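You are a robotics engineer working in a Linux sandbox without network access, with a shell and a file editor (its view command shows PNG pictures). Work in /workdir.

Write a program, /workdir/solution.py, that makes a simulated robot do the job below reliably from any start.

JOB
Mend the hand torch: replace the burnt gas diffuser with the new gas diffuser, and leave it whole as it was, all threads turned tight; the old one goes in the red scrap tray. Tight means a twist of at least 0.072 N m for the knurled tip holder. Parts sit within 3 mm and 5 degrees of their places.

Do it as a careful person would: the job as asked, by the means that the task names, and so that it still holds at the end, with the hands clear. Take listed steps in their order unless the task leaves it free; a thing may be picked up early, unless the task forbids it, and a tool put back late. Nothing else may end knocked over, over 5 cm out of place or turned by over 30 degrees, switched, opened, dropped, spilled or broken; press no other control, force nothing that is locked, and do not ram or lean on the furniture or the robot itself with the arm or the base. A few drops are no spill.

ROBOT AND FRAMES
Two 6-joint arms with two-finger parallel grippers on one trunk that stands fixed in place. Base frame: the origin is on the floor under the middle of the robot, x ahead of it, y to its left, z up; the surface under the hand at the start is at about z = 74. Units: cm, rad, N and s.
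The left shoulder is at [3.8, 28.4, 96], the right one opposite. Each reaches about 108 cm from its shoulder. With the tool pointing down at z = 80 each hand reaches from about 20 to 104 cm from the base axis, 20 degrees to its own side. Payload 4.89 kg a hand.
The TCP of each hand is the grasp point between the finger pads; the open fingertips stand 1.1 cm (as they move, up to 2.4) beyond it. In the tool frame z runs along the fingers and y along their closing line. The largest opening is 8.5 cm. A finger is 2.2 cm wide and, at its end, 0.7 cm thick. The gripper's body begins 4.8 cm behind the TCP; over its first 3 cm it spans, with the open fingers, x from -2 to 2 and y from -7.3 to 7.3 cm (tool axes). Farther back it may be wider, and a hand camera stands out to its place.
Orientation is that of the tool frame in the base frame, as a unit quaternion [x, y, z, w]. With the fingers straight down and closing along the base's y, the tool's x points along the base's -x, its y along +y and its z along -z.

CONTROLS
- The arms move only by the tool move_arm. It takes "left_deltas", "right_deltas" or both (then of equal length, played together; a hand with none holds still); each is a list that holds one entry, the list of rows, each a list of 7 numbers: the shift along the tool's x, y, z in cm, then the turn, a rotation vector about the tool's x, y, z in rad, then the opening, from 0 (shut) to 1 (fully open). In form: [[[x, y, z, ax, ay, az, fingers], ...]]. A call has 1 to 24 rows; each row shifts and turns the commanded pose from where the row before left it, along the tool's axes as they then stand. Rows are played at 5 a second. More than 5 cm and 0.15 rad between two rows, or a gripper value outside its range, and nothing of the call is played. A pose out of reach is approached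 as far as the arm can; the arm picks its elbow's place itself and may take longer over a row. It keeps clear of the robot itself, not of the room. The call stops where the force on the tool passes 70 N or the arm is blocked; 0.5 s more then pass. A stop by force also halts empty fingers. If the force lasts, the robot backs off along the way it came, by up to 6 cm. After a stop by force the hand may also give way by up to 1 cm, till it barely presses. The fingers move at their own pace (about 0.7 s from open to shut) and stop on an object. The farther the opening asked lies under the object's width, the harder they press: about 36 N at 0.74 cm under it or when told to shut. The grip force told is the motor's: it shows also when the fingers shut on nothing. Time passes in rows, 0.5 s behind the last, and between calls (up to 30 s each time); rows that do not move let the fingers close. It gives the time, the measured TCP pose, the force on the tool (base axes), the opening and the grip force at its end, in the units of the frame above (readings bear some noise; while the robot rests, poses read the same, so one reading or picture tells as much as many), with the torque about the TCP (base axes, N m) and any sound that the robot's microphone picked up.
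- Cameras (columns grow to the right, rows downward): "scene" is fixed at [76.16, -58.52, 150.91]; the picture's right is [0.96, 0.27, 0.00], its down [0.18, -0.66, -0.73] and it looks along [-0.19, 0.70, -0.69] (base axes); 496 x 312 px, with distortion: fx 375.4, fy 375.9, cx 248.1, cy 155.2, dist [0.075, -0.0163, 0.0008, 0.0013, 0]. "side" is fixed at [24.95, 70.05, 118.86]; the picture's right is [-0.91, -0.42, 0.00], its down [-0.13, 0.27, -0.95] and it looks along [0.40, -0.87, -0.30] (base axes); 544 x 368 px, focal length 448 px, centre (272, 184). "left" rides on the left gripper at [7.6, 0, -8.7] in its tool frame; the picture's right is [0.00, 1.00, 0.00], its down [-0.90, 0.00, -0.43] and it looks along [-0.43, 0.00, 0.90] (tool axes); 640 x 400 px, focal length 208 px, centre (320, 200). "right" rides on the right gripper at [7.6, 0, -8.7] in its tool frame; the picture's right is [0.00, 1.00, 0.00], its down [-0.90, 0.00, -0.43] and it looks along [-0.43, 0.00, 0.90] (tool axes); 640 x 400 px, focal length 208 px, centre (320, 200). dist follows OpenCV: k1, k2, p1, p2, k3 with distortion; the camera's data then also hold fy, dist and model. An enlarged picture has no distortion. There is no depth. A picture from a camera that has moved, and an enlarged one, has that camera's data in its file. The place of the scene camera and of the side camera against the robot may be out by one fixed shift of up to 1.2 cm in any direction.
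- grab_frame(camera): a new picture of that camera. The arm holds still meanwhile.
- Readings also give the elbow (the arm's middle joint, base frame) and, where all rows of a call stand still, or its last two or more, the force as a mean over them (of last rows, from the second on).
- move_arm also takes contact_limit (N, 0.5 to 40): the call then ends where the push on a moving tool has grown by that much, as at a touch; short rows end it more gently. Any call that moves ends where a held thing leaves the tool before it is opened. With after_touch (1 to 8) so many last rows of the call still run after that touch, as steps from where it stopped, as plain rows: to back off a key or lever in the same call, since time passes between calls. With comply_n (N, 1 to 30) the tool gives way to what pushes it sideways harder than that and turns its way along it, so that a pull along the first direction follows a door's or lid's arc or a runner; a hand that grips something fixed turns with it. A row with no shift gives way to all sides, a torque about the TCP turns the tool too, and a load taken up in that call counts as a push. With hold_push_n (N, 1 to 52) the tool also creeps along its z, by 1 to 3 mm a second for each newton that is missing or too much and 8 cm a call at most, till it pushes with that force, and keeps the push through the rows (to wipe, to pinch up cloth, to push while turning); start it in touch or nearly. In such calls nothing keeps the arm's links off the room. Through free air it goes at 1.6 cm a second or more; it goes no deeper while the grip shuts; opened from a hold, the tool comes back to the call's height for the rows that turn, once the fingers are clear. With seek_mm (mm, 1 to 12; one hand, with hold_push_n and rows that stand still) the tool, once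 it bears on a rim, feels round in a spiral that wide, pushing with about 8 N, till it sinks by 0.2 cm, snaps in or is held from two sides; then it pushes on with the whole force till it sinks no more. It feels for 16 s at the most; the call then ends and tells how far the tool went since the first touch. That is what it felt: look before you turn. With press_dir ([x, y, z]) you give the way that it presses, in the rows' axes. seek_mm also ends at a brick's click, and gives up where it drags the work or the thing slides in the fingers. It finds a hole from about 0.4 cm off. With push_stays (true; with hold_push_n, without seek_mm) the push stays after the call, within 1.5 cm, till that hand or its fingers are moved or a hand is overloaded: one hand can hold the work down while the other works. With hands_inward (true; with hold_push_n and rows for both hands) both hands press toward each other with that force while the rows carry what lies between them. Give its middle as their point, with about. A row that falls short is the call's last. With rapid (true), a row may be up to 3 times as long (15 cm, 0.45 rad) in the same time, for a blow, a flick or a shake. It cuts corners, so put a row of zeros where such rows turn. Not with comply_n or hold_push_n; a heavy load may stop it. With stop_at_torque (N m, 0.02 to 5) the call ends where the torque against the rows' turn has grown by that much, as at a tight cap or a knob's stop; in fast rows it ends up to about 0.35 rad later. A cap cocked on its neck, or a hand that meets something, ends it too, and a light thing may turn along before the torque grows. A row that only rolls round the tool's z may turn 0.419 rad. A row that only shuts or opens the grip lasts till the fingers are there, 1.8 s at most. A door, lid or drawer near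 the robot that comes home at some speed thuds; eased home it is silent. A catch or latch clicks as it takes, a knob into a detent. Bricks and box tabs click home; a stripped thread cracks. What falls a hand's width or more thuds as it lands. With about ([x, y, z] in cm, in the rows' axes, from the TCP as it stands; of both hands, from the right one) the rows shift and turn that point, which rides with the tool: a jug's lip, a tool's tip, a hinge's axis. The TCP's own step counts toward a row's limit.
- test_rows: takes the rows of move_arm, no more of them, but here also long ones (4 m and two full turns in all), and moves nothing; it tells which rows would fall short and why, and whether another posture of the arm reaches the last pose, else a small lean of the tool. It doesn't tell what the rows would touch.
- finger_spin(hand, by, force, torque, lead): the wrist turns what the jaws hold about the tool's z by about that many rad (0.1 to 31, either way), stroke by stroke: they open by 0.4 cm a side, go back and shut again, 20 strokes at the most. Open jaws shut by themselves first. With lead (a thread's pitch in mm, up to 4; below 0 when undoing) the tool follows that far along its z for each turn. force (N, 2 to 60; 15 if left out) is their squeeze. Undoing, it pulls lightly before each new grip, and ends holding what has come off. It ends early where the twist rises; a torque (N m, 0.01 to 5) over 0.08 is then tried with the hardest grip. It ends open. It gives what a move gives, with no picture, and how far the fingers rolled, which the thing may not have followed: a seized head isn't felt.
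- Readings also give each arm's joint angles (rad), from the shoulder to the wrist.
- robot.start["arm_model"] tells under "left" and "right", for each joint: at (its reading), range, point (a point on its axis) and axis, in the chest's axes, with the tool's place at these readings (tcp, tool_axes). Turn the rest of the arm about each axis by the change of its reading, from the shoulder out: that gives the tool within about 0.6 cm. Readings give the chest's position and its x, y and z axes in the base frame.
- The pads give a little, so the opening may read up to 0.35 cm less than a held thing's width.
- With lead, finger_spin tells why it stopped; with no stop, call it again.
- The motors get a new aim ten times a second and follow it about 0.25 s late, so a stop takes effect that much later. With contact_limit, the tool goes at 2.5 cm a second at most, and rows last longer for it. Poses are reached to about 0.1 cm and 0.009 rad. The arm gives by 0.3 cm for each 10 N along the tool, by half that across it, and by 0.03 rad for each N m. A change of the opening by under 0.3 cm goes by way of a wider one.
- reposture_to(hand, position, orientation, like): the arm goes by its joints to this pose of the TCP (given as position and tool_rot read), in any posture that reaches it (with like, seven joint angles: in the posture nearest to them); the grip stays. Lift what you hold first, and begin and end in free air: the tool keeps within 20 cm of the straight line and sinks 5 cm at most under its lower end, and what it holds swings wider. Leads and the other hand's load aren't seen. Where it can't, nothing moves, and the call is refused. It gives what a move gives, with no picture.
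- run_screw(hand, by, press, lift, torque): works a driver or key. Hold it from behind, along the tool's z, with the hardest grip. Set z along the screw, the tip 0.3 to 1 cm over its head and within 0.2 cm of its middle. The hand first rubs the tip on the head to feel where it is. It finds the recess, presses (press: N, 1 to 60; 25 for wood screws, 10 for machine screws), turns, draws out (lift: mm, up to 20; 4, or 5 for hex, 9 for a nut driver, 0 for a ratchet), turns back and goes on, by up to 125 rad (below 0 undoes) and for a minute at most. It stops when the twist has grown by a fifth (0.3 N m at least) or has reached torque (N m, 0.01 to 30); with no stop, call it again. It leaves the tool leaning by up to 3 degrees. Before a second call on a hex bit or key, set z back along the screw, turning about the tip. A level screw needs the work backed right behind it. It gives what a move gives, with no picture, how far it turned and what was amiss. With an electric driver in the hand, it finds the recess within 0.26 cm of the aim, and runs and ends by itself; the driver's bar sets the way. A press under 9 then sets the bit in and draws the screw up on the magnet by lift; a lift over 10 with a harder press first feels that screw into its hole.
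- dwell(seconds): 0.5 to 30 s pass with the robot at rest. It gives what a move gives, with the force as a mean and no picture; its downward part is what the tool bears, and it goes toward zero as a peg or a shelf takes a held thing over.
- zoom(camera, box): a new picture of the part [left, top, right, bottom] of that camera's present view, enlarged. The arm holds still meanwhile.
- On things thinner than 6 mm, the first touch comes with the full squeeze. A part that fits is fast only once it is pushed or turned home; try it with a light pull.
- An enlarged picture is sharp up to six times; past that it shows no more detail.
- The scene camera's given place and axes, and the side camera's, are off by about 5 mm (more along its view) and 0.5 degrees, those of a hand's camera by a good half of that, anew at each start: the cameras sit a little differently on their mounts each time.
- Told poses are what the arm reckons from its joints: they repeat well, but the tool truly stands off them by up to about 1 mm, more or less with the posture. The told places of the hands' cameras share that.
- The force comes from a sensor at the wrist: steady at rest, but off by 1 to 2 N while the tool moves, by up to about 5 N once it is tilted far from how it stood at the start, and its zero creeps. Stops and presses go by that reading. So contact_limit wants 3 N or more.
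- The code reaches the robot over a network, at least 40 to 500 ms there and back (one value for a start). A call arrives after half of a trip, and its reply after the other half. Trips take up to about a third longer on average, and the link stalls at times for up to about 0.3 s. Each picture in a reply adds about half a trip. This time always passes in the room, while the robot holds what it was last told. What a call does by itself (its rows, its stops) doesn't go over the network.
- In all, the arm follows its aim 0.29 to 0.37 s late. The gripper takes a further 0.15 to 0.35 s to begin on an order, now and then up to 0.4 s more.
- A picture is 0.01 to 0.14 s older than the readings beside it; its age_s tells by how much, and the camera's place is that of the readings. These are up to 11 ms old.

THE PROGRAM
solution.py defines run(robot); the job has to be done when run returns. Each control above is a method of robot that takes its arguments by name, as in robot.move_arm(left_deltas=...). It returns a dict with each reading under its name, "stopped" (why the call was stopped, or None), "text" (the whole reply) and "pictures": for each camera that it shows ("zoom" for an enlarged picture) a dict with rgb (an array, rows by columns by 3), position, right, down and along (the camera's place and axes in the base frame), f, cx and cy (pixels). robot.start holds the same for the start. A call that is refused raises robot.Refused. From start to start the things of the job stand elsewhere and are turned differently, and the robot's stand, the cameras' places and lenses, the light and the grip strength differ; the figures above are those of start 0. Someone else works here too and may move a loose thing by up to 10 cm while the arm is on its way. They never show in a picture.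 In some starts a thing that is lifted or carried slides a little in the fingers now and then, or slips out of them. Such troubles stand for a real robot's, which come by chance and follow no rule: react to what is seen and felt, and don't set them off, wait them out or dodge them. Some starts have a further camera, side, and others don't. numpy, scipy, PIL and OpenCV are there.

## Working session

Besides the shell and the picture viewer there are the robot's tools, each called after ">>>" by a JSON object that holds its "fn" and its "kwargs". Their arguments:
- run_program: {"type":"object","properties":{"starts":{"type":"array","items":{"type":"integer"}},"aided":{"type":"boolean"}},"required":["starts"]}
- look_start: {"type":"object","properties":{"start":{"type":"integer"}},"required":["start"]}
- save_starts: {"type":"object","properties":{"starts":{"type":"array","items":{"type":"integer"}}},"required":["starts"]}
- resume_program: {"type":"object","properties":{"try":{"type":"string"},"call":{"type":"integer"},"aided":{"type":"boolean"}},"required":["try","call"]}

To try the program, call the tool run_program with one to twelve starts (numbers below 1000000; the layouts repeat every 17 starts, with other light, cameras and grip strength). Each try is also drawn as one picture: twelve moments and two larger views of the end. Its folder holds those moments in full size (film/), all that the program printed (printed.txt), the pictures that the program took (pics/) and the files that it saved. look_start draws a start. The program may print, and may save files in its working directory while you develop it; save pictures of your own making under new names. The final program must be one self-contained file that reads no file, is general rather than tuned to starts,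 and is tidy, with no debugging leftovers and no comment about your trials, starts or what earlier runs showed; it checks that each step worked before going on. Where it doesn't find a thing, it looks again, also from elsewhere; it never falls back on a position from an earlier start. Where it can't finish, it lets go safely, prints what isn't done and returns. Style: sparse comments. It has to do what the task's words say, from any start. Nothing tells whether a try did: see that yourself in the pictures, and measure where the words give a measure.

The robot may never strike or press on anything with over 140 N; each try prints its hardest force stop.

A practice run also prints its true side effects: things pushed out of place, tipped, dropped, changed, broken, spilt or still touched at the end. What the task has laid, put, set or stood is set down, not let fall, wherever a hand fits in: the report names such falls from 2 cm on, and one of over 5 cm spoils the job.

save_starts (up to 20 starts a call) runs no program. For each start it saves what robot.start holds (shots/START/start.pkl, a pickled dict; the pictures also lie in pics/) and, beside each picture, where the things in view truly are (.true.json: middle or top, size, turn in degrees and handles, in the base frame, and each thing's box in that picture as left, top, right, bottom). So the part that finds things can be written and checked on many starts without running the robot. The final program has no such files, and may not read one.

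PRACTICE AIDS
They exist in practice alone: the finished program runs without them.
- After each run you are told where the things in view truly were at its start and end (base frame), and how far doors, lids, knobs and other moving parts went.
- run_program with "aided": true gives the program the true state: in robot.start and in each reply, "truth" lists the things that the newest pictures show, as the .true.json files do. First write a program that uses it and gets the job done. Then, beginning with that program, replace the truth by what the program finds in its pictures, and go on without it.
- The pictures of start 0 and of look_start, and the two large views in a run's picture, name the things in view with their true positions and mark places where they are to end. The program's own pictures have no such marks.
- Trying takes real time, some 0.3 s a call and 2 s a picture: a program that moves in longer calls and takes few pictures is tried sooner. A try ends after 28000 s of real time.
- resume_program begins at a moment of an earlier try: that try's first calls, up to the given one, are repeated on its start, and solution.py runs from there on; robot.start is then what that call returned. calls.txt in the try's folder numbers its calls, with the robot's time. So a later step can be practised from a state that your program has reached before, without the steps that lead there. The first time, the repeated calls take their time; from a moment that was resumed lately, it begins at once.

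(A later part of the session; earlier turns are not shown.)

```bash
cd /workdir/dev; wc -l src/*.py; cat build.sh; cat src/a_parts.py src/b_view.py
```

```text
  151 src/a_parts.py
  141 src/b_view.py
   79 src/c_find.py
  174 src/d_spot.py
  217 src/e_world.py
  162 src/f_plan.py
  137 src/g_hand.py
  233 src/h_bench.py
  340 src/i_job.py
 1634 total
#!/bin/bash
# build.sh [extra files]: the program, with optional development files after it
cd /workdir/dev; cat src/*.py "$@" > ../solution.py; python3 -m py_compile ../solution.py && wc -l ../solution.py
"""Replace the gas diffuser of a hand torch. Lengths are in cm, places in the base frame."""
from contextlib import suppress
from dataclasses import dataclass
from itertools import islice, product

import cv2
import numpy as np
from scipy.ndimage import grey_closing
from scipy.optimize import least_squares
from scipy.spatial.transform import Rotation

UP = np.array([0.0, 0.0, 1.0])
BENCH_Z = 74.0
ROOM = np.array([[15.0, -80.0], [120.0, 70.0]])  # the lowest and the highest (x, y) that are looked at


class Mishap(Exception):
    """A step went wrong and may be tried again."""


class GiveUp(Exception):
    """The job cannot be finished."""


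def unit(v):
    return v / (np.linalg.norm(v, axis=-1, keepdims=True) + 1e-12)


def distance(a, b):
    return np.linalg.norm(np.subtract(a, b), axis=-1)


def highest(scored):
    """The tuple with the highest score; the score comes first in each."""
    return max(scored, key=lambda item: item[0])


def ranked(scored):
    return sorted(scored, key=lambda item: -item[0])


def turn(rotvec):
    return Rotation.from_rotvec(rotvec).as_matrix()


def heading(angle):
    return np.array([np.cos(angle), np.sin(angle), 0.0])


def frame_along(axis):
    x = unit(np.cross(np.eye(3)[np.argmin(np.abs(axis))], axis))
    return np.column_stack([x, np.cross(axis, x), axis])


def circle(radius, z=0.0, count=24):
    a = np.linspace(0, 2 * np.pi, count, endpoint=False)
    return np.column_stack([radius * np.cos(a), radius * np.sin(a), z + 0 * a])


# ---------------------------------------------------------------- the parts

@dataclass
class Pose:
    """The middle of a part's foot and the direction from there to its top."""
    foot: np.ndarray
    axis: np.ndarray

    def at(self, h):
        return self.foot + np.multiply.outer(h, self.axis)

    def moved(self, shift):
        return Pose(self.foot + shift, self.axis)

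    def swung(self, pivot, rotvec):
        return Pose(pivot + turn(rotvec) @ (self.foot - pivot), turn(rotvec) @ self.axis)


@dataclass
class Band:
    """The heights between which the fingers can take a part, and the opening that is read there."""
    low: float
    high: float
    width: float

    @property
    def middle(self):
        return (self.low + self.high) / 2


@dataclass(eq=False)
class Part:
    """A turned part of the torch head."""
    name: str
    colour: str
    profile: list   # (height, radius) from the bore at the foot round to the top
    creases: tuple  # the corners of the profile that show as lines
    bands: list     # the best one first
    seat: float     # the height of its foot over the bench when it is fitted

    def __post_init__(self):
        self.length = self.profile[-1][0]
        self.radius = max(r for _, r in self.profile)
        self.band, self.width = self.bands[0], self.bands[0].width

    def radius_at(self, h):
        return np.interp(h, *zip(*self.profile[1:-1]))

    def middle(self, pose):
        return pose.at(self.length / 2)

    def outline(self, eye):
        """Edge points and their tangents as seen from eye, in the part's own frame."""
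        points, tangents = [], []
        steps = np.diff(self.profile, axis=0)
        for index, (h, r) in enumerate(self.profile):
            rim = circle(r, h, int(14 + 26 * r))
            out = unit(rim * [1, 1, 0])
            facing = np.array([((dh * out - dr * UP) * (eye - rim)).sum(axis=1) > 0
                               for dh, dr in steps[max(index - 1, 0):index + 1]])
            shown = facing.any(axis=0) & ((index in self.creases) | ~facing.all(axis=0))
            points.append(rim[shown])
            tangents.append(np.cross(UP, out[shown]))
        reach, bearing = np.hypot(eye[0], eye[1]) + 1e-9, np.arctan2(eye[1], eye[0])
        for (h0, r0), (dh, dr) in zip(self.profile, steps):
            count, slope = int(dh / 0.15), dr / max(dh, 1e-6)
            graze = (r0 + slope * (eye[2] - h0)) / reach
            if count and abs(graze) < 1:
                h = (np.arange(count) + 0.5) / count * dh
                for side in (-1, 1):
                    out = heading(bearing + side * np.arccos(graze))
                    points.append(np.outer(r0 + slope * h, out) + np.outer(h0 + h, UP))
                    tangents.append(np.tile(unit(slope * out + UP), (count, 1)))
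        points, tangents = np.vstack(points), np.vstack(tangents)
        rays = points + np.geomspace(0.08, 8, 16)[:, None, None] * unit(eye - points)
        h, r = rays[..., 2], np.hypot(rays[..., 0], rays[..., 1])
        hidden = ((h > 0.01) & (h < self.length - 0.01) & (r < self.radius_at(h) - 0.02)).any(axis=0)
        return points[~hidden], tangents[~hidden]


SHROUD = Part("gas shroud", "pale", [(0, 1.14), (0, 1.36), (5.8, 1.36), (8, 1.05), (8, 0.785)],
              creases=(0, 1, 3, 4), bands=[Band(2.9, 5.8, 2.76), Band(0.2, 2.9, 2.76)], seat=11.2)
HOLDER = Part("tip holder", "brass",
              [(0, 0.43), (0, 0.84), (1.53, 0.84), (1.96, 0.48), (1.96, 0.39), (3.47, 0.39), (4.18, 0.22), (4.18, 0)],
              creases=(0, 1, 2, 6), bands=[Band(0.25, 1.53, 1.62), Band(2.2, 3.47, 0.76)], seat=14.8)
DIFFUSER = dict(profile=[(0, 0.45), (0, 0.92), (0.06, 0.98), (1.94, 0.98), (2, 0.92), (2, 0.45)],
                creases=(0, 5), bands=[Band(0.35, 2.0, 1.95)], seat=12.8)
NEW = Part("new gas diffuser", "pale", **DIFFUSER)
BURNT = Part("burnt gas diffuser", "brown", **DIFFUSER)
STUD_TOP = 15.7
MOUTH_HEIGHT = SHROUD.seat + SHROUD.length
MOUTH_RADIUS = SHROUD.profile[-1][1]


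# ---------------------------------------------------------------- pictures

class View:
    """A picture with its camera; mount is a hand camera's offset from its told place."""

    def __init__(self, picture, mount=np.zeros(6), gain=None):
        self.f = picture["f"]
        self.centre = np.array([picture["cx"], picture["cy"]]) - 0.5
        axes = np.column_stack([picture[k] for k in ("right", "down", "along")])
        self.told = np.array(picture["position"], float), Rotation.from_matrix(axes).as_matrix()
        self.set_mount(mount)
        raw = np.asarray(picture["rgb"], np.float32)
        self.gain = self.white_balance(raw) if gain is None else gain
        self.rgb = np.minimum(raw * self.gain, 255 * self.gain.min()).astype(np.float32)
        self.tone = np.sqrt(self.rgb + 10)
        self.masks = {}

    def set_mount(self, mount):
        position, axes = self.told
        self.eye, self.axes = position + axes @ mount[:3], axes @ turn(mount[3:])

    def white_balance(self, raw):
        """The gain that gives the bench its usual green."""
        spots = np.stack(np.meshgrid(np.arange(40, 80), np.arange(-30, 25), [BENCH_Z]), axis=-1)
        r, g, b = colours = self.sample(raw, spots).reshape(-1, 3).T
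        green = (g > 1.05 * r) & (g > 0.95 * b) & (g > 30)
        return [110, 140, 120] / np.median(colours[:, green], axis=1) if green.any() else np.ones(3)

    def mask(self, colour):
        if not self.masks:
            smooth = cv2.GaussianBlur(self.rgb, (0, 0), 0.6)
            hue, sat, val = cv2.split(cv2.cvtColor(smooth / 255, cv2.COLOR_RGB2HSV))
            green = (2 * smooth[..., 1] > 1.12 * (smooth[..., 0] + smooth[..., 2])) & (hue > 90) & (hue < 180)
            self.masks = {name: mask.astype(np.float32) for name, mask in dict(
                bench=green & (val > 0.2),
                grey=(~green & (sat < 0.25)) | (val < 0.2),
                white=~green & (sat < 0.25) & (val > 0.6),
                pale=~green & (sat < 0.25) & (val > 0.28),
                red=((hue < 10) | (hue > 340)) & (sat > 0.25) & (val > 0.3),
                orange=(hue > 10) & (hue < 28) & (sat > 0.35) & (val > 0.55),
                brass=(hue > 15) & (hue < 70) & (sat > 0.3) & (val > 0.2),
                brown=(hue > 10) & (hue < 50) & (sat > 0.25) & (val > 0.12) & (val < 0.7),
                blue=(hue > 195) & (hue < 240) & (sat > 0.3) & (val > 0.3)).items()}
        return self.masks[colour]

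    def project(self, points):
        local = (points - self.eye) @ self.axes
        return self.centre + self.f * local[..., :2] / np.maximum(local[..., 2:], 1e-3)

    def on_level(self, pixels, z):
        flat = (np.asarray(pixels, float) - self.centre) / self.f
        rays = np.concatenate([flat, np.ones_like(flat[..., :1])], axis=-1) @ self.axes.T
        return self.eye + rays * (z - self.eye[2]) / np.minimum(rays[..., 2:], -1e-3)

    def sample(self, image, points):
        """The values of an image at points of the room; 0 outside the picture."""
        pixels = self.project(points).astype(np.float32)
        values = cv2.remap(image, pixels.reshape(len(pixels), -1, 2), None, cv2.INTER_LINEAR)
        return values.reshape(pixels.shape[:-1] + image.shape[2:])

    def px_per_cm(self, point):
        return self.f / max((point - self.eye) @ self.axes[:, 2], 1.0)

    def shows(self, pixels, margin=2):
        size = np.array(self.rgb.shape[1::-1])
        return ((pixels > margin) & (pixels < size - 1 - margin)).all(axis=-1)

    def outline(self, part, pose):
        """The part's edge points, their pixels and the normals there."""
        frame = frame_along(pose.axis)
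        local, tangents = part.outline((self.eye - pose.foot) @ frame)
        points = pose.foot + local @ frame.T
        pixels = self.project(points)
        along = unit(self.project(points + 0.01 * tangents @ frame.T) - pixels)
        return points, pixels, along[:, ::-1] * [1, -1]

    def edge_offsets(self, pixels, normals, reach):
        """The distance along each normal to the best edge nearby, and that edge's contrast."""
        span = int(np.ceil(reach)) + 3
        steps = np.arange(-span, span + 1.0)
        across = normals[:, ::-1] * [1, -1]
        grid = (pixels[:, None, None] + steps[:, None, None] * normals[:, None, None]
                + np.arange(-2.0, 3)[:, None] * across[:, None, None]).astype(np.float32)
        lines = cv2.remap(self.tone, grid.reshape(len(pixels), -1, 2), None, cv2.INTER_LINEAR,
                          borderMode=cv2.BORDER_REPLICATE).reshape(*grid.shape[:3], 3).mean(axis=2)
        slope = np.linalg.norm(2 * (lines[:, 3:-1] - lines[:, 1:-3]) + lines[:, 4:] - lines[:, :-4], axis=-1) / 6
        steps, mid = steps[3:-3], slope[:, 1:-1]
        peaks = (mid >= slope[:, :-2]) & (mid >= slope[:, 2:])
        best = np.argmax(peaks * mid / (mid + 1.0) * np.exp(-(steps / reach) ** 2), axis=1)
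        rows = np.arange(len(pixels))
        before, peak, after = (slope[rows, best + k] for k in range(3))
        fine = 0.5 * (before - after) / np.minimum(before - 2 * peak + after, -1e-6)
        return steps[best] + np.clip(fine, -0.5, 0.5), peak * peaks[rows, best]


def find_edges(view, part, pose, reach_cm):
    """The part's edge points with the pixels found for them, normals, weights and pixels per cm."""
    points, pixels, normals = view.outline(part, pose)
    scale = view.px_per_cm(part.middle(pose))
    offsets, contrast = view.edge_offsets(pixels, normals, max(reach_cm * scale, 2.0))
    weights = view.shows(pixels) * contrast ** 2 / (contrast ** 2 + 0.25 ** 2)
    return points, pixels + offsets[:, None] * normals, normals, weights, scale


def edge_hits(view, part, pose):
    """The part's edge points, and how well each lies on an edge of the picture."""
    points, pixels, normals, weights, scale = find_edges(view, part, pose, 0.08)
    miss = ((view.project(points) - pixels) * normals).sum(axis=1) / max(0.05 * scale, 1.2)
    return points, weights * np.exp(-miss ** 2)


def edge_support(view, part, pose):
    return edge_hits(view, part, pose)[1].mean()


def fit_edges(views, part, start, shifts, swings, reaches=(0.3, 0.2, 0.12, 0.08, 0.06)):
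    """Fit a pose to the edges. It may move by multiples of the vectors in shifts and swings."""
    shifts, swings = np.reshape(shifts, (-1, 3)), np.reshape(swings, (-1, 3))

    def model(x):
        axis = turn(x[len(shifts):] @ swings) @ start.axis
        return Pose(part.middle(start) + x[:len(shifts)] @ shifts - part.length / 2 * axis, axis)

    def residuals(x):
        moved = model(x)
        swing = turn(np.cross(pose.axis, moved.axis))
        misses = []
        for view, (points, pixels, normals, weights, scale) in zip(views, found):
            shown = view.project(moved.foot + (points - pose.foot) @ swing.T)
            miss = ((shown - pixels) * normals).sum(axis=1) / scale / (reach / 3)
            misses.append(np.sqrt(weights * np.log1p(miss ** 2)) * np.sign(miss))
        return np.concatenate(misses + [x])

    best = np.zeros(len(shifts) + len(swings))
    for reach in reaches:
        pose = model(best)
        found = [find_edges(view, part, pose, reach) for view in views]
        best = least_squares(residuals, best, max_nfev=8).x
    return model(best)
```

```bash
cd /workdir/dev; cat src/c_find.py src/d_spot.py
```

```text
# ---------------------------------------------------------------- finding the furniture

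def oblong(u0, u1, w0, w1, h, count=6):
    """Points along the sides of an oblong at the height h; the side at u1 comes last."""
    corners = np.array([[u1, w1, h], [u0, w1, h], [u0, w0, h], [u1, w0, h], [u1, w1, h]])
    return np.vstack([np.linspace(a, b, count, endpoint=False) for a, b in zip(corners, corners[1:])])


def on_leaflet(points):
    """Fold flat points up onto the leaflet's sloping face."""
    return np.outer(points[:, 0], LEAFLET_FACE) + points * [0, 1, 0]


LEAFLET_FACE = unit(np.array([13.2, 0, 26.5]))

# Each pattern lists (colour, weight, points); the points' first axis is the thing's heading.
CRADLE = [("white", 1, oblong(-3.5, 18.5, -3.5, 3.5, 0.6, 8)), ("bench", 1, oblong(-4.6, 19.6, -4.6, 4.6, 0.3, 8)),
          ("orange", 1, oblong(4.4, 5.6, -1.5, 1.5, 9.5, 2)), ("orange", 1, oblong(14.4, 15.6, -2.5, 2.5, 7.4, 2)),
          ("red", 1, oblong(10, 13, -1.3, 1.3, 6.5, 2))]
TRAY = [("red", 1, oblong(-4, 4, -2.5, 2.5, 0.5, 3)), ("red", 1, oblong(-5.7, 5.7, -4.2, 4.2, 2.5)),
        ("red", -1, oblong(-6.6, 6.6, -5.1, 5.1, 2.5)), ("bench", 0.5, oblong(-7.5, 7.5, -6, 6, 0, 3))]
PEG_PLATE = [("blue", 1, oblong(-8.6, 8.6, -2.1, 2.1, 0.8)), ("blue", 0.5, oblong(-7.5, 4, -1, 1, 0.8, 4)),
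             ("blue", -1, oblong(-9.5, 9.5, -3, 3, 0.8)), ("blue", -0.2, circle(0.7, 2.8, 8) + [6, 0, 0])]
LEAFLET = [("white", 2, on_leaflet(oblong(0.6, 14, -20.4, 20.4, 0, 12))),
           ("white", -1, on_leaflet(oblong(-0.8, 14, -21.8, 21.8, 0, 12)[:36])),
           ("bench", 0.5, np.linspace([-1.2, -20, 0], [-1.2, 20, 0], 12))]


@dataclass
class Place:
    """Where a thing stands on the bench."""
    origin: np.ndarray
    yaw: float

    def to_base(self, points):
        return self.origin + np.asarray(points, float) @ turn(self.yaw * UP).T


def level_grid(z, step):
    x, y = np.meshgrid(np.arange(*ROOM[:, 0], step), np.arange(*ROOM[:, 1], step))
    return np.stack([x, y, z + 0 * x], axis=-1)


def bench_corners(views, level):
    """The lowest and the highest (x, y) of the bench top."""
    green = np.max([view.sample(view.mask("bench"), level_grid(level, 1.0)) for view in views], axis=0) > 0.5
    green = cv2.morphologyEx(green.astype(np.uint8), cv2.MORPH_OPEN, np.ones((5, 5), np.uint8))
    patches = cv2.findContours(green, cv2.RETR_EXTERNAL, cv2.CHAIN_APPROX_SIMPLE)[0]
    if not patches:
        raise Mishap("the bench was not seen")
    rim = max(patches, key=cv2.contourArea)[:, 0]
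    return ROOM[0] + [rim.min(axis=0), rim.max(axis=0)]


def pattern_scores(views, pattern, places, level, blur_cm):
    """How well each (x, y, yaw) of places fits the pictures, up to 1."""
    scores = np.zeros(len(places))
    for view, (colour, weight, points) in product(views, pattern):
        mask = cv2.GaussianBlur(view.mask(colour), (0, 0), blur_cm * view.f / (view.eye[2] - level))
        u, w, h = points.T
        for k in range(0, len(places), 10000):
            x, y, yaw = places[k:k + 10000].T[:, :, None]
            cos, sin = np.cos(yaw), np.sin(yaw)
            spots = np.stack([x + u * cos - w * sin, y + u * sin + w * cos, level + h + 0 * x], axis=-1)
            scores[k:k + 10000] += weight * view.sample(mask, spots).mean(axis=1)
    return scores / len(views) / sum(max(weight, 0) for _, weight, _ in pattern)


def find_place(views, pattern, level):
    """The place on the bench that fits a pattern best, and its score."""
    places = np.array(list(product(np.arange(26, 104, 2.0), np.arange(-50, 50, 2.0), np.radians(range(0, 360, 10)))))
    steps = np.array(list(product((-1, 0, 1), repeat=3))) * [1, 1, 0.08]
    for step, keep in ((1.0, 150), (0.6, 80), (0.4, 40), (0.25, 20), (0.15, 5), (0.1, 1)):
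        scores = pattern_scores(views, pattern, places, level, step)
        best = places[np.argsort(-scores)[:keep]]
        places = np.unique((best[:, None] + step * steps).reshape(-1, 3).round(4), axis=0)
    return Place(np.array([*best[0, :2], level]), best[0, 2]), float(scores.max())


# ---------------------------------------------------------------- finding the parts

def mouth_rim(view, guess):
    """Pixels on the rim of the shroud's dark mouth, or None."""
    grey = cv2.GaussianBlur(view.rgb.mean(axis=2), (0, 0), 1.2)
    scale = view.px_per_cm(guess)
    best_error, rim = 0.04, None
    for level in np.geomspace(25, 130, 14):
        for contour in cv2.findContours((grey < level).astype(np.uint8), cv2.RETR_LIST, cv2.CHAIN_APPROX_NONE)[0]:
            pixels = contour[:, 0].astype(float)
            if not 3 * scale < len(pixels) < 12 * scale:
                continue
            flat = view.on_level(pixels, guess[2])[:, :2]
            centre = cv2.fitEllipse(flat.astype(np.float32))[0]
            radii = distance(flat, centre)
            error = radii.std() + 0.1 * abs(radii.mean() - MOUTH_RADIUS)
            dark_inside = cv2.contourArea(contour, oriented=True) < 0
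            if error < best_error and dark_inside and distance(centre, guess[:2]) < 3:
                best_error, rim = error, pixels
    if rim is None:
        return None
    normals = unit(np.roll(rim, 5, axis=0) - np.roll(rim, -5, axis=0))[:, ::-1] * [1, -1]
    pick = np.linspace(0, len(rim) - 1, 40).astype(int)
    return rim[pick] + view.edge_offsets(rim[pick], normals[pick], 3.0)[0][:, None] * normals[pick]


def solve_mount(sights, guess):
    """The mouth's place and the camera's mount from (view, rim) pairs, and the misfit that is left."""
    def misses(x):
        found = []
        for view, rim in sights:
            view.set_mount(x[4:])
            found.append(distance(view.on_level(rim, x[2])[:, :2], x[:2]) - x[3])
        return np.concatenate(found)

    spread = np.array([0.3, 0.3, 0.3, 0.005, 0.005, 0.005])
    start = np.concatenate([guess, [MOUTH_RADIUS], np.zeros(6)])
    x = least_squares(lambda x: np.concatenate([misses(x) / 0.06, x[4:] / spread]), start,
                      loss="soft_l1", x_scale=np.concatenate([np.full(4, 0.3), spread])).x
    return x[:3], x[4:], float(np.sqrt(np.mean(misses(x) ** 2)))


def blobs(view, mask, z, size):
    """The points of a level where a patch of a mask, about size cm long, stands out, and how clearly."""
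    grid = level_grid(z, 0.25)
    flat = view.sample(mask, grid)
    score = cv2.GaussianBlur(flat, (0, 0), 2.5) - cv2.GaussianBlur(flat, (0, 0), 5 * size)
    peaks = (score > 0.12) & (score == cv2.dilate(score, np.ones((15, 15), np.uint8)))
    return grid[peaks], score[peaks]


def likely_points(view, part, level, solids):
    """Where a picture may show a part beside the known solids, likeliest first."""
    unknown = np.ones(view.rgb.shape[:2], np.float32)
    for solid in solids:
        cv2.fillConvexPoly(unknown, cv2.convexHull(view.project(solid.corners).round().astype(np.int32)), 0)
    points, scores = blobs(view, unknown * view.mask(part.colour), level + 1.2, part.length)
    if part is SHROUD:  # standing, it mirrors the bench but for its mouth
        mouths, clear = blobs(view, unknown * view.mask("grey"), level + part.length, 2.0)
        points, scores = np.vstack([points, mouths]), np.concatenate([scores, clear])
    return points[np.argsort(-scores)]


def resting_poses(part, spot):
    """The ways in which a part may stand or lie on a spot."""
    poses = [Pose(spot, UP)]
    if part is SHROUD:
        poses.append(Pose(spot + part.length * UP, -UP))
    count, slopes = {SHROUD: (60, [0, -0.25, 0.25]), HOLDER: (36, [0, -0.2, -0.55, 0.35])}.get(part, (24, [0]))
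    for angle, slope in product(np.arange(count) * 2 * np.pi / count, slopes):
        axis = unit(heading(angle) + slope * UP)
        rise = max(part.radius, part.radius_at(part.length) - part.length * axis[2])
        poses.append(Pose(spot + rise * UP - part.length / 2 * axis * [1, 1, 0], axis))
    return poses


def match_outline(view, part, poses, reach_cm, keep):
    """Slide each trial pose over the picture; the best ones, moved on their level."""
    scale = view.px_per_cm(part.middle(poses[0]))
    shrink = min(1.0, 16 / scale)
    small = cv2.resize(view.tone, None, fx=shrink, fy=shrink, interpolation=cv2.INTER_AREA)
    sharp = cv2.GaussianBlur(small, (0, 0), 0.7) - cv2.GaussianBlur(small, (0, 0), 1.4)
    gy, gx = np.gradient(sharp, axis=(0, 1))
    xx, yy, xy = (cv2.GaussianBlur(g.sum(axis=2), (0, 0), 0.8) for g in (gx * gx, gy * gy, gx * gy))
    slide = int(reach_cm * scale * shrink) + 1
    grain = np.pad((xx - yy + 2j * xy) / (xx + yy + 0.005), 2 * slide)
    windows = np.lib.stride_tricks.sliding_window_view(grain, (2 * slide + 1, 2 * slide + 1))
    found = []
    for pose in poses:
        _, pixels, normals = view.outline(part, pose)
        cells = np.round((pixels + 0.5) * shrink - 0.5).astype(int) + slide
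        inside = ((cells >= 0) & (cells < windows.shape[1::-1])).all(axis=1)
        phase = (normals[inside, 0] - 1j * normals[inside, 1]) ** 2
        score = np.tensordot(phase, windows[cells[inside, 1], cells[inside, 0]], 1).real / len(cells)
        row, column = np.unravel_index(np.argmax(score), score.shape)
        middle = part.middle(pose)
        moved = view.on_level(view.project(middle) + (np.array([column, row]) - slide) / shrink, middle[2])
        found.append((score[row, column], pose.moved(moved - middle)))
    return [pose for _, pose in ranked(found)[:keep]]


def refine(views, part, pose):
    lean = 0.01 if abs(pose.axis[2]) > 0.995 else 0.12
    shifts = np.diag([0.5, 0.5, 0.5 if len(views) > 1 else 0.05])
    return fit_edges(views, part, pose, shifts, lean * frame_along(pose.axis).T[:2])


def ring_on(view, pose, h, radius):
    """Points round a part's axis, and which of them face the camera."""
    out = circle(1, count=60) @ frame_along(pose.axis).T
    points = pose.at(h) + radius * out
    return points, (out * unit(view.eye - points)).sum(axis=1) > 0.15


def likeness(view, part, pose):
    """How much the picture looks like the part in this pose; 0 if the colours are wrong."""
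    points, hits = edge_hits(view, part, pose)
    heights = (points - pose.foot) @ pose.axis / part.length
    if part in (NEW, SHROUD) and abs(pose.axis[2]) > 0.9:
        (end, inner), (_, outer) = part.profile[:-3:-1] if pose.axis[2] > 0 else part.profile[:2]
        bore, face = (view.sample(view.rgb, ring_on(view, pose, end, r)[0][None]).mean()
                      for r in (0.65 * inner, (inner + outer) / 2))
        if bore > 0.8 * face:
            return 0.0
        if part is SHROUD:
            return 0.9 * hits[np.abs(heights - end / part.length) < 0.005].mean()
    body = np.vstack([ring_on(view, pose, h, 0.7 * part.radius_at(h))[0] for h in np.linspace(0.2, part.length, 8)])
    if view.sample(view.mask(part.colour), body[None]).mean() < 0.3:
        return 0.0
    left = (points - pose.foot) @ np.cross(pose.axis, view.eye - pose.foot) > 0
    sides = (heights < 0.15, heights > 0.85, left, ~left)
    return (2 * hits.mean() + min(hits[side].mean() for side in sides if side.sum() > 4)) / 3


def identify(view, part, spot, reach_cm=2.0):
    """(likeness, pose) for the ways in which a part may rest near a spot, best first."""
    poses = [refine([view], part, pose) for pose in match_outline(view, part, resting_poses(part, spot), reach_cm, 5)]
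    return ranked((likeness(view, part, pose), pose) for pose in poses)


def triangulate(views, part, matches):
    """(likeness, pose) that fits two views best, from the matches that were found in the first."""
    poses, fits = [pose for _, pose in matches[:3]], []
    for pose in poses + [Pose(poses[0].at(part.length), -poses[0].axis)] * (part is SHROUD):
        ray = views[0].eye - part.middle(pose)
        slid = [pose.moved(ray * rise / ray[2]) for rise in np.arange(-0.9, 2.0, 0.15)]
        fit = refine(views, part, max(slid, key=lambda trial: edge_support(views[1], part, trial)))
        fits.append((np.mean([likeness(view, part, fit) for view in views]), fit))
    return highest(fits)


def right_way_up(views, part, pose):
    """A diffuser's gas holes lie nearer to its top than to its foot."""
    darkness = np.zeros(2)
    for view, (index, h) in product(views, enumerate((0.8, 1.2))):
        points, facing = ring_on(view, pose, h, part.radius)
        if facing.sum() > 8:
            grey = view.sample(view.rgb, points[facing][None])[0].mean(axis=1)
            darkness[index] += np.mean(1 - grey / np.maximum(grey_closing(grey, 7), 1))
    return Pose(pose.at(part.length), -pose.axis) if darkness[0] > 1.5 * darkness[1] + 0.01 else pose


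def fit_held(view, part, pose, tool_axes):
    """The pose of a part between the fingers; it counts as slid or swung only if that fits clearly better."""
    x, y, _ = tool_axes.T
    slid = [pose.moved(-drop * UP) for drop in np.arange(-0.4 * part.length, 0.3 + 0.5 * part.length, 0.25)]
    swung = [trial.swung(trial.at(part.band.middle), k * 0.08 * y) for trial, k in product(slid, range(-5, 6))]
    fits = [(0.12, fit_edges([view], part, pose, [0.1 * x, 0.05 * y], [], (0.15, 0.1, 0.06)))]
    for bonus, swing, trials in ((0, 0.005, slid), (-0.08, 0.05, match_outline(view, part, swung, 0.1, 8))):
        fits += [(bonus, fit_edges([view], part, trial, [0.05 * x, 0.1 * y, 0.3 * UP], [swing * y, 0.02 * x]))
                 for trial in trials]
    return highest((bonus + edge_support(view, part, fit), fit) for bonus, fit in fits)[1]
```

```bash
cd /workdir/dev; cat src/e_world.py src/f_plan.py
```

```text
# ---------------------------------------------------------------- what is in the way

@dataclass
class Solid:
    """A box, grown by a radius."""
    centre: np.ndarray
    axes: np.ndarray
    half: np.ndarray
    radius: float = 0.0

    @property
    def corners(self):
        signs = np.array(list(product((-1, 1), repeat=3)))
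        return self.centre + signs * (self.half + self.radius + 0.25) @ self.axes.T

    def is_peg_in(self, point):
        return self.radius > 0 and distance(self.centre[:2], point[:2]) < 0.5


def block(place, u0, u1, w0, w1, h0, h1):
    low, high = np.array([[u0, w0, h0], [u1, w1, h1]], float)
    return Solid(place.to_base((low + high) / 2), turn(place.yaw * UP), (high - low) / 2)


def rod(a, b, radius):
    return Solid((a + b) / 2, frame_along(unit(b - a)), distance(a, b) / 2 * UP, radius)


def stud(place, u, w, top, radius):
    return rod(place.to_base([u, w, 0]), place.to_base([u, w, top - 0.6 * radius]), radius)


def cradle_solids(place):
    torch = [((0, 0, 11.5), (0, 0, 18.5), 1.4), ((0, 0, 10.6), (0, 0, 11), 1.45), ((0, 0, 9), (2, 0, 8), 0.85),
             ((2, 0, 8), (7, 0, 7.7), 0.85), ((9.5, 0, 6.8), (19, 0, 3.5), 1.9)]
    hose = [(19, 0, 3.5), (22, -1, 3), (28, -6, 1.5), (34, -12, 1.2), (43, -17, 1.2), (52, -32, 1.2)]
    rods = torch + [(a, b, 1.8) for a, b in zip(hose, hose[1:])]
    return ([block(place, -4, 19, -4, 4, 0, 0.6), block(place, 4, 6, -1.9, 1.9, 0, 9.9),
             block(place, 14, 16, -2.9, 2.9, 0, 7.8)]
            + [block(place, u - 0.5, u + 0.5, w - 0.5, w + 0.5, 0, 1.3) for u, w in product((-2.8, 17.8), (-2.8, 2.8))]
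            + [rod(place.to_base(a), place.to_base(b), radius) for a, b, radius in rods])


def tray_solids(place):
    return ([block(place, -6, 6, -4.5, 4.5, 0, 0.4)]
            + [block(place, u - 0.15, u + 0.15, -4.5, 4.5, 0, 2.5) for u in (-5.85, 5.85)]
            + [block(place, -6, 6, w - 0.15, w + 0.15, 0, 2.5) for w in (-4.35, 4.35)])


def peg_plate_solids(place):
    return [block(place, -9, 9, -2.5, 2.5, 0, 0.8), stud(place, 6, 0, 2.8, 1.0),
            stud(place, 0, 0, 1.8, 0.3), stud(place, -6, 0, 1.8, 0.3)]


def leaflet_solids(place):
    back = np.cross([0, 1, 0], LEAFLET_FACE)
    axes = turn(place.yaw * UP) @ np.column_stack([back, [0, 1, 0], LEAFLET_FACE])
    return [Solid(place.to_base(14.85 * LEAFLET_FACE + 6 * back), axes, np.array([6, 21, 14.85]), 0.2)]


def part_solids(part, pose):
    if part is HOLDER:
        return [rod(pose.at(0.5), pose.at(1.2), part.radius), rod(pose.at(1.5), pose.at(3.9), 0.4)]
    return [rod(pose.at(0.6 * part.radius), pose.at(part.length - 0.6 * part.radius), part.radius)]


def gaps(solids, points):
    """The distance from each point to the nearest solid, negative inside one."""
    least = np.full(np.shape(points)[:-1], np.inf)
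    for solid in solids:
        over = np.abs((points - solid.centre) @ solid.axes) - solid.half
        gap = np.linalg.norm(np.maximum(over, 0), axis=-1) + np.minimum(over.max(axis=-1), 0)
        least = np.minimum(least, gap - solid.radius)
    return least


def in_sight(solids, eye, points, margin=0.0):
    """Whether the lines from eye to the points are free, leaving out their last 1.5 cm."""
    steps = np.geomspace(1.5, 30, 24).reshape(-1, *[1] * np.ndim(points))
    return (gaps(solids, points + steps * unit(eye - points)) > margin * np.minimum(steps[..., 0] / 6, 1)).all(axis=0)


# ---------------------------------------------------------------- the shape of the hand

CAMERA = np.array([7.65, 0, -8.68])
CAMERA_AXES = np.column_stack([[0, 1, 0], [-0.9025, 0, -0.4307], [-0.4307, 0, 0.9025]])
FULL_OPENING = 8.5


@dataclass
class Stance:
    """A pose of the tool: fingers down, turned by yaw, then tipped round the closing line by pitch."""
    position: np.ndarray
    yaw: float = 0.0
    pitch: float = 0.0

    @property
    def axes(self):
        cy, sy, cp, sp = np.cos(self.yaw), np.sin(self.yaw), np.cos(self.pitch), np.sin(self.pitch)
        return np.array([[-cy * cp, -sy, -cy * sp], [-sy * cp, cy, -sy * sp], [sp, 0, -cp]])

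    def moved(self, shift):
        return Stance(self.position + shift, self.yaw, self.pitch)

    def at_height(self, z):
        return self.moved((z - self.position[2]) * UP)

    def points_like(self, other):
        return np.linalg.norm(self.axes - other.axes) < 0.6

    def to_base(self, pose):
        return Pose(self.position + self.axes @ pose.foot, self.axes @ pose.axis)

    def to_tool(self, pose):
        return Pose((pose.foot - self.position) @ self.axes, pose.axis @ self.axes)

    def toward(self, goal, step):
        """Even steps from here to the goal, none longer than step."""
        a, b = (np.array([*s.position, s.yaw, s.pitch]) for s in (self, goal))
        count = int(max(distance(a[:3], b[:3]) / step, distance(a[3:], b[3:]) / 0.135)) + 1
        return [Stance(x[:3], *x[3:]) for x in np.linspace(a, b, count + 1)[1:]]


def fingertip(opening):
    """How far the fingertips stand beyond the TCP."""
    return float(np.interp(opening, [0, 2, 4, 6, 8.5], [2.4, 2.38, 2.2, 1.85, 1.1]))


def hand_balls(opening):
    """The gripper and its camera as balls (x, y, z, radius) in the tool frame, with some room to spare."""
    half, tip = opening / 2, fingertip(opening)
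    balls = [(x, half + 0.38, tip - back, 0.38) for x in (-0.72, 0, 0.72) for back in (0.38, 1.1, 1.8, 2.5, 3.2)]
    balls += [(x, half + 0.9, tip - back, 0.55) for x in (-0.35, 0.35) for back in (1.1, 1.9, 2.7, 3.4)]
    for y, z in np.linspace((half + 2.4, tip - 4.2), (5.6 + 0.1 * opening, -6.6 - 0.17 * opening), 6):
        balls += [(x, y, z, 1.25) for x in (-0.5, 0.5)]
    for y, z in np.linspace((half + 0.7, tip - 4.6), (1.3, -7.5), 5):
        balls += [(x, y, z, 0.9) for x in (-1.3, 0, 1.3)]
    balls += [(0, 1, -6.5, 2.0), (0, 3, -8, 2.3)]
    balls += [(x, -y, z, r) for x, y, z, r in balls]
    balls += [(*point, 1.7) for point in circle(2.7, -10.5, 8)] + [(0, 0, z, 4.7) for z in (-12.5, -15, -17.5, -20)]
    return np.array(balls + [(-4.3, 0, -9.3, 2.3), (-4.3, 0, -11, 2.3), (8.5, 0, -10, 2.8), (5.5, 0, -11.3, 1.8)])


def part_balls(part, pose):
    heights = np.linspace(0.6 * part.radius, part.length - 0.6 * part.radius, int(part.length) + 1)
    return np.column_stack([pose.at(heights), part.radius_at(heights)])


@dataclass
class Space:
    """The solids round an arm whose first joint stands at the point shoulder."""
    solids: list
    shoulder: np.ndarray

    @property
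    def beside(self):
        """The same without the bench top, which is the first solid."""
        return Space(self.solids[1:], self.shoulder)

    def wrist(self, stance):
        """Points along the wrist, the forearm's end, and how far the last two joints are turned."""
        along = stance.axes[:, 2]
        centre = stance.position - 24.2 * along
        dx, dy, _ = centre - self.shoulder
        bearing = np.arctan2(dy, dx) - np.arcsin(13.4 / max(np.hypot(dx, dy), 14))
        side = heading(bearing + np.pi / 2)
        knuckle = centre + 10 * unit(np.cross(side, along))
        forearm = knuckle - 12.7 * side
        points = np.vstack([np.linspace(centre, knuckle, 3), np.linspace(knuckle + 2 * side, forearm - 2 * side, 4)])
        x, y, _ = (knuckle - centre) @ stance.axes
        roll = stance.yaw - bearing
        roll += np.angle(complex(x, y) * np.exp(-1j * roll))
        return points, forearm, abs(np.arcsin(side @ along)), abs(roll)

    def reaches(self, stance):
        """Whether the arm can take a stance with room in its joints."""
        _, forearm, bend, roll = self.wrist(stance)
        return bend < 1.0 and roll < 2.9 and 25 < distance(forearm, self.shoulder) < 79

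    def clearance(self, stances, balls):
        """The least gap between the solids and the wrist or the balls that ride on the tool."""
        points, radii = [], []
        for stance in stances:
            wrist, forearm, _, _ = self.wrist(stance)
            if distance(forearm, self.shoulder) > 82:
                return -np.inf
            points += [wrist, stance.position + balls[:, :3] @ stance.axes.T]
            radii += [np.full(len(wrist), 6.0), balls[:, 3]]
        return float(np.min(gaps(self.solids, np.vstack(points)) - np.concatenate(radii)))

    def fits(self, stance, balls, gap):
        return self.reaches(stance) and self.clearance([stance], balls) > gap

    def route(self, start, goal, balls):
        """Corners from start to goal: straight, over the top, or turning in the middle of the arm's range."""
        def room(*corners):
            return min(self.clearance([a] + a.toward(b, 1.5), balls) for a, b in zip(corners, corners[1:]))

        if room(start, goal) > 1.5:
            return [goal]
        ends = [np.clip(self.clearance([end], balls) - 0.3, -3, 0.5) for end in (start, goal)]
        routes = []
        for detour, rise in product((False, True), (0, 3, 6, 10, 15, 21, 28)):
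            z = max(start.position[2], goal.position[2]) + rise
            middle = np.array([*self.shoulder[:2] + [48, 32], z])
            turning = [Stance(middle, end.yaw, end.pitch) for end in (start, goal)] * detour
            way = [start.at_height(z), *turning, goal.at_height(z)]
            spare = min(room(*way) - 1.5, room(start, way[0]) - ends[0], room(way[-1], goal) - ends[1])
            if spare >= 0:
                return way + [goal]
            routes.append((spare - 0.3 * detour, way + [goal]))
        spare, corners = highest(routes)
        if spare < -1.2:
            raise Mishap("there is no free way for the hand")
        return corners


# ---------------------------------------------------------------- choosing grasps

PITCH_RANGE = (-0.8, 0.97)  # for setting down; below 0 the camera hangs under the hand
YAWS = np.radians(range(-165, 211, 15))
PITCHES = (0, 0.2, -0.2, 0.4, -0.4, 0.62, -0.62, 0.79, -0.79, 0.95, -0.95)
APPROACH = 6.0
NUDGE = 4.0


@dataclass
class Grasp:
    """How to take a part, and which way up it can be set down afterwards."""
    pose: Pose  # of the part, once the fingers have shut
    stance: Stance
    width: float
    opening: float
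    retreat: np.ndarray
    up: np.ndarray
    stands: bool
    score: float


def pitch_for(up):
    """The pitch at which a direction of the tool frame points upward."""
    return float(np.arctan2(up[0], -up[2]))


def depth_below_middle(part, axis, up):
    rise = min(abs(axis @ up), 1.0)
    return rise * part.length / 2 + np.sqrt(1 - rise ** 2) * part.radius


def place_pads(solids, part, pose, axes, up, band, width, opening):
    """The TCP at which the pads cover most of a band and touch nothing else, with that cover."""
    if band:
        zone, heights = pose.at(np.linspace(band.low, band.high, 21)), np.linspace(0, part.length, 30)
        across = np.sqrt(np.maximum(part.radius_at(heights) ** 2 - (width / 2 + 0.08) ** 2, 0))
        sideways = np.outer(across, np.cross(pose.axis, axes[:, 1]))
        wider = np.vstack([(pose.at(heights) + side * sideways)[across > 0] for side in (-1, 0, 1)])
    else:
        zone, wider = part.middle(pose) + np.outer(np.linspace(-0.4, 0.4, 9), axes[:, 2]), np.zeros((0, 3))
    centre, tip = zone.mean(axis=0), fingertip(width)
    offsets = np.array(list(product(np.arange(-16, 17) * 0.07, [0], tip - np.arange(-8, 40) * 0.05)))

    def under_pads(points, margin):
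        local = (points - centre) @ axes + offsets[:, None]
        return (np.abs(local[..., 0]) < 1.1 + margin) & (local[..., 2] < tip + margin) & (local[..., 2] > tip - 3.5)

    cover = under_pads(zone, -0.1).mean(axis=1) * distance(zone[0], zone[-1])
    corners = np.array(list(product((-1.1, 0, 1.1), np.outer((-1, 1), (width / 2, opening / 2 + 0.75)).flat, [tip])))
    corners = centre + (corners - offsets[:, None]) @ axes.T
    over_next_floor = (corners - part.middle(pose)) @ (axes @ up) + depth_below_middle(part, pose.axis @ axes, up)
    free = ((gaps(solids, corners).min(axis=1) > 0.15) & ~under_pads(wider, 0.22).any(axis=1)
            & (over_next_floor.min(axis=1) > 0.05 + 0.2 * (abs(up[0]) < 0.1)))
    best = np.argmax(free * (1 + cover - 0.1 * distance(offsets, [0, 0, tip - 1.6])))
    return centre - axes @ offsets[best], cover[best] * free[best]


def grasp_directions(part, pose):
    """(yaw, pitch, band) for the ways in which the fingers can close on a part; no band means end to end."""
    if abs(pose.axis[2]) > 0.97:
        return product(YAWS, PITCHES, part.bands)
    along = np.arctan2(pose.axis[1], pose.axis[0])
    return [(along + k * np.pi / 2, pitch, band) for k in range(-4, 5) for pitch in PITCHES
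            for band in ([None] if k % 2 else part.bands)]


def attitudes(part, held_axis, tool_up):
    """(merit, up in the tool frame, whether it then stands) for the ways to set a held part down."""
    across = unit(np.cross(held_axis, [0, 1, 0])) if abs(held_axis[1]) < 0.5 else tool_up
    ways = [(2, across, False), (2, -across, False), (5, held_axis, True)] + [(0, -held_axis, False)] * (part is not HOLDER)
    ways = [way for way in ways if abs(way[1][1]) < 0.5 and PITCH_RANGE[0] < pitch_for(way[1]) < PITCH_RANGE[1]]
    return [(0, up, stands) for _, up, stands in ways] if part is BURNT else ways


def best_retreat(space, stance, balls, load):
    """The room on the freer way out from a grasp, and that way: straight up or back along the fingers."""
    def room(way):
        stances = [stance.moved(way * d) for d in (0, 1, 2, 3, 4.5, APPROACH)]
        return min(space.clearance(stances, balls), space.clearance(stances[2:], load) + 0.4)

    return highest((room(way), way) for way in (UP, -stance.axes[:, 2]))


def plan_grasp(space, part, pose, yaw_now, wider=0.0, failed=()):
    """The best free grasp, or None. From the top is best, then one that lets the part be stood up."""
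    near = [solid for solid in space.solids if gaps([solid], part.middle(pose)) < 7]
    itself = Space(part_solids(part, pose), space.shoulder)
    options = []
    for yaw, pitch, band in grasp_directions(part, pose):
        stance = Stance(part.middle(pose), yaw, pitch)
        if space.reaches(stance) and not any(stance.points_like(other) for other in failed):
            for merit, up, stands in attitudes(part, pose.axis @ stance.axes, stance.axes[2]):
                merit += 2 * (stands and abs(up[0]) < 0.1) - 1.4 * (band is None) - 0.15 * (band is not part.band)
                merit -= 0.5 * abs(pitch) + 0.5 * abs(pitch_for(up)) + 0.1 * abs(yaw - yaw_now)
                options.append((merit, stance, band, up, stands))
    best = None
    for merit, stance, band, up, stands in ranked(options):
        if best and merit + 2.3 < best.score:
            break
        width = band.width if band else part.length
        for spare in (1.6, 0.7):
            opening = min(width + spare + wider, FULL_OPENING)
            position, cover = place_pads(near, part, pose, stance.axes, up, band, width, opening)
            stance = Stance(position, stance.yaw, stance.pitch)
            balls = np.vstack([hand_balls(opening), hand_balls(width)])
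            palm = balls[balls[:, 2] < -5]
            if cover < 0.6 or space.clearance([stance], balls) < 0.1 or itself.clearance([stance], palm) < 0:
                continue
            room, retreat = best_retreat(space, stance, balls, part_balls(part, stance.to_tool(pose)))
            aside = space.beside.clearance([stance], balls)
            score = merit + 0.6 * min(aside, 1.5) + min(cover, 1.2) + 0.2 * (spare > 1)
            if room >= 0.1 and (best is None or score > best.score):
                best = Grasp(pose, stance, width, opening, retreat, up, stands, score)
    return best


def plan_any_grasp(space, part, pose, yaw_now, failed):
    """Where there is no room to take a lying part squarely, the closing fingers may swing it into line."""
    for skew in (0,) if abs(pose.axis[2]) > 0.97 else (0, 0.3, -0.3, 0.55, -0.55):
        skewed = pose.swung(pose.at(part.band.middle), skew * UP)
        grasp = plan_grasp(space, part, skewed, yaw_now, 2.4 * abs(skew), failed)
        if grasp:
            return grasp
    return None


def nudge_points(part, pose, way):
    """(point for the fingertips, whether it lies on the part): behind it to push, or on its back to roll it."""
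    middle, along = part.middle(pose), min(abs(way @ pose.axis), 0.999) + 1e-6
    extent = min(part.radius / np.sqrt(1 - along ** 2), part.length / 2 / along)
    bottom = middle - depth_below_middle(part, pose.axis, UP) * UP
    points = [(bottom + rise * part.radius * UP - (extent + back) * way, False)
              for rise, back in product((0.6, 1.3), (1.2, 2.2))]
    if abs(pose.axis[2]) < 0.5 and along < 0.55:
        points += [(pose.at(band.middle) + 0.5 * band.width * (0.6 * UP - 0.5 * way), True) for band in part.bands]
    return points


def plan_nudges(space, part, pose):
    """Stances for the shut fingers, each with a shift that brings a part out into the open; the best first."""
    body, balls = part_balls(part, pose), hand_balls(0)
    itself = Space(part_solids(part, pose), space.shoulder)

    def room(shift):
        return gaps(space.beside.solids, body[:, :3] + shift) - body[:, 3]

    def options(way):
        for (point, on_part), pitch, yaw in product(nudge_points(part, pose, way), PITCHES, sorted(YAWS[1::2], key=abs)):
            stance = Stance(point, yaw, pitch)
            stance = stance.moved(-stance.axes @ [-1.1 * np.sign(pitch), 0, fingertip(0)])
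            descent = [stance.moved(rise * UP) for rise in (0, 1, 2, 4, APPROACH)]
            if space.reaches(stance) and (on_part or itself.clearance(descent, balls) > 0.25):
                if space.clearance(descent + stance.toward(stance.moved(NUDGE * way), 1.0), balls) > 0.2:
                    yield stance, NUDGE * way

    ways = [way for way in circle(1, count=12) if min(room(d * way).min() for d in (0.4, 1, 2)) > min(room(0).min(), 0) - 0.2]
    for way in sorted(ways, key=lambda way: 0.2 * distance(pose.foot + 3 * way, space.shoulder) - room(3 * way + UP).mean()):
        yield from islice(options(way), 1)
    raise Mishap(f"the fingers find no room round the {part.name}")
```

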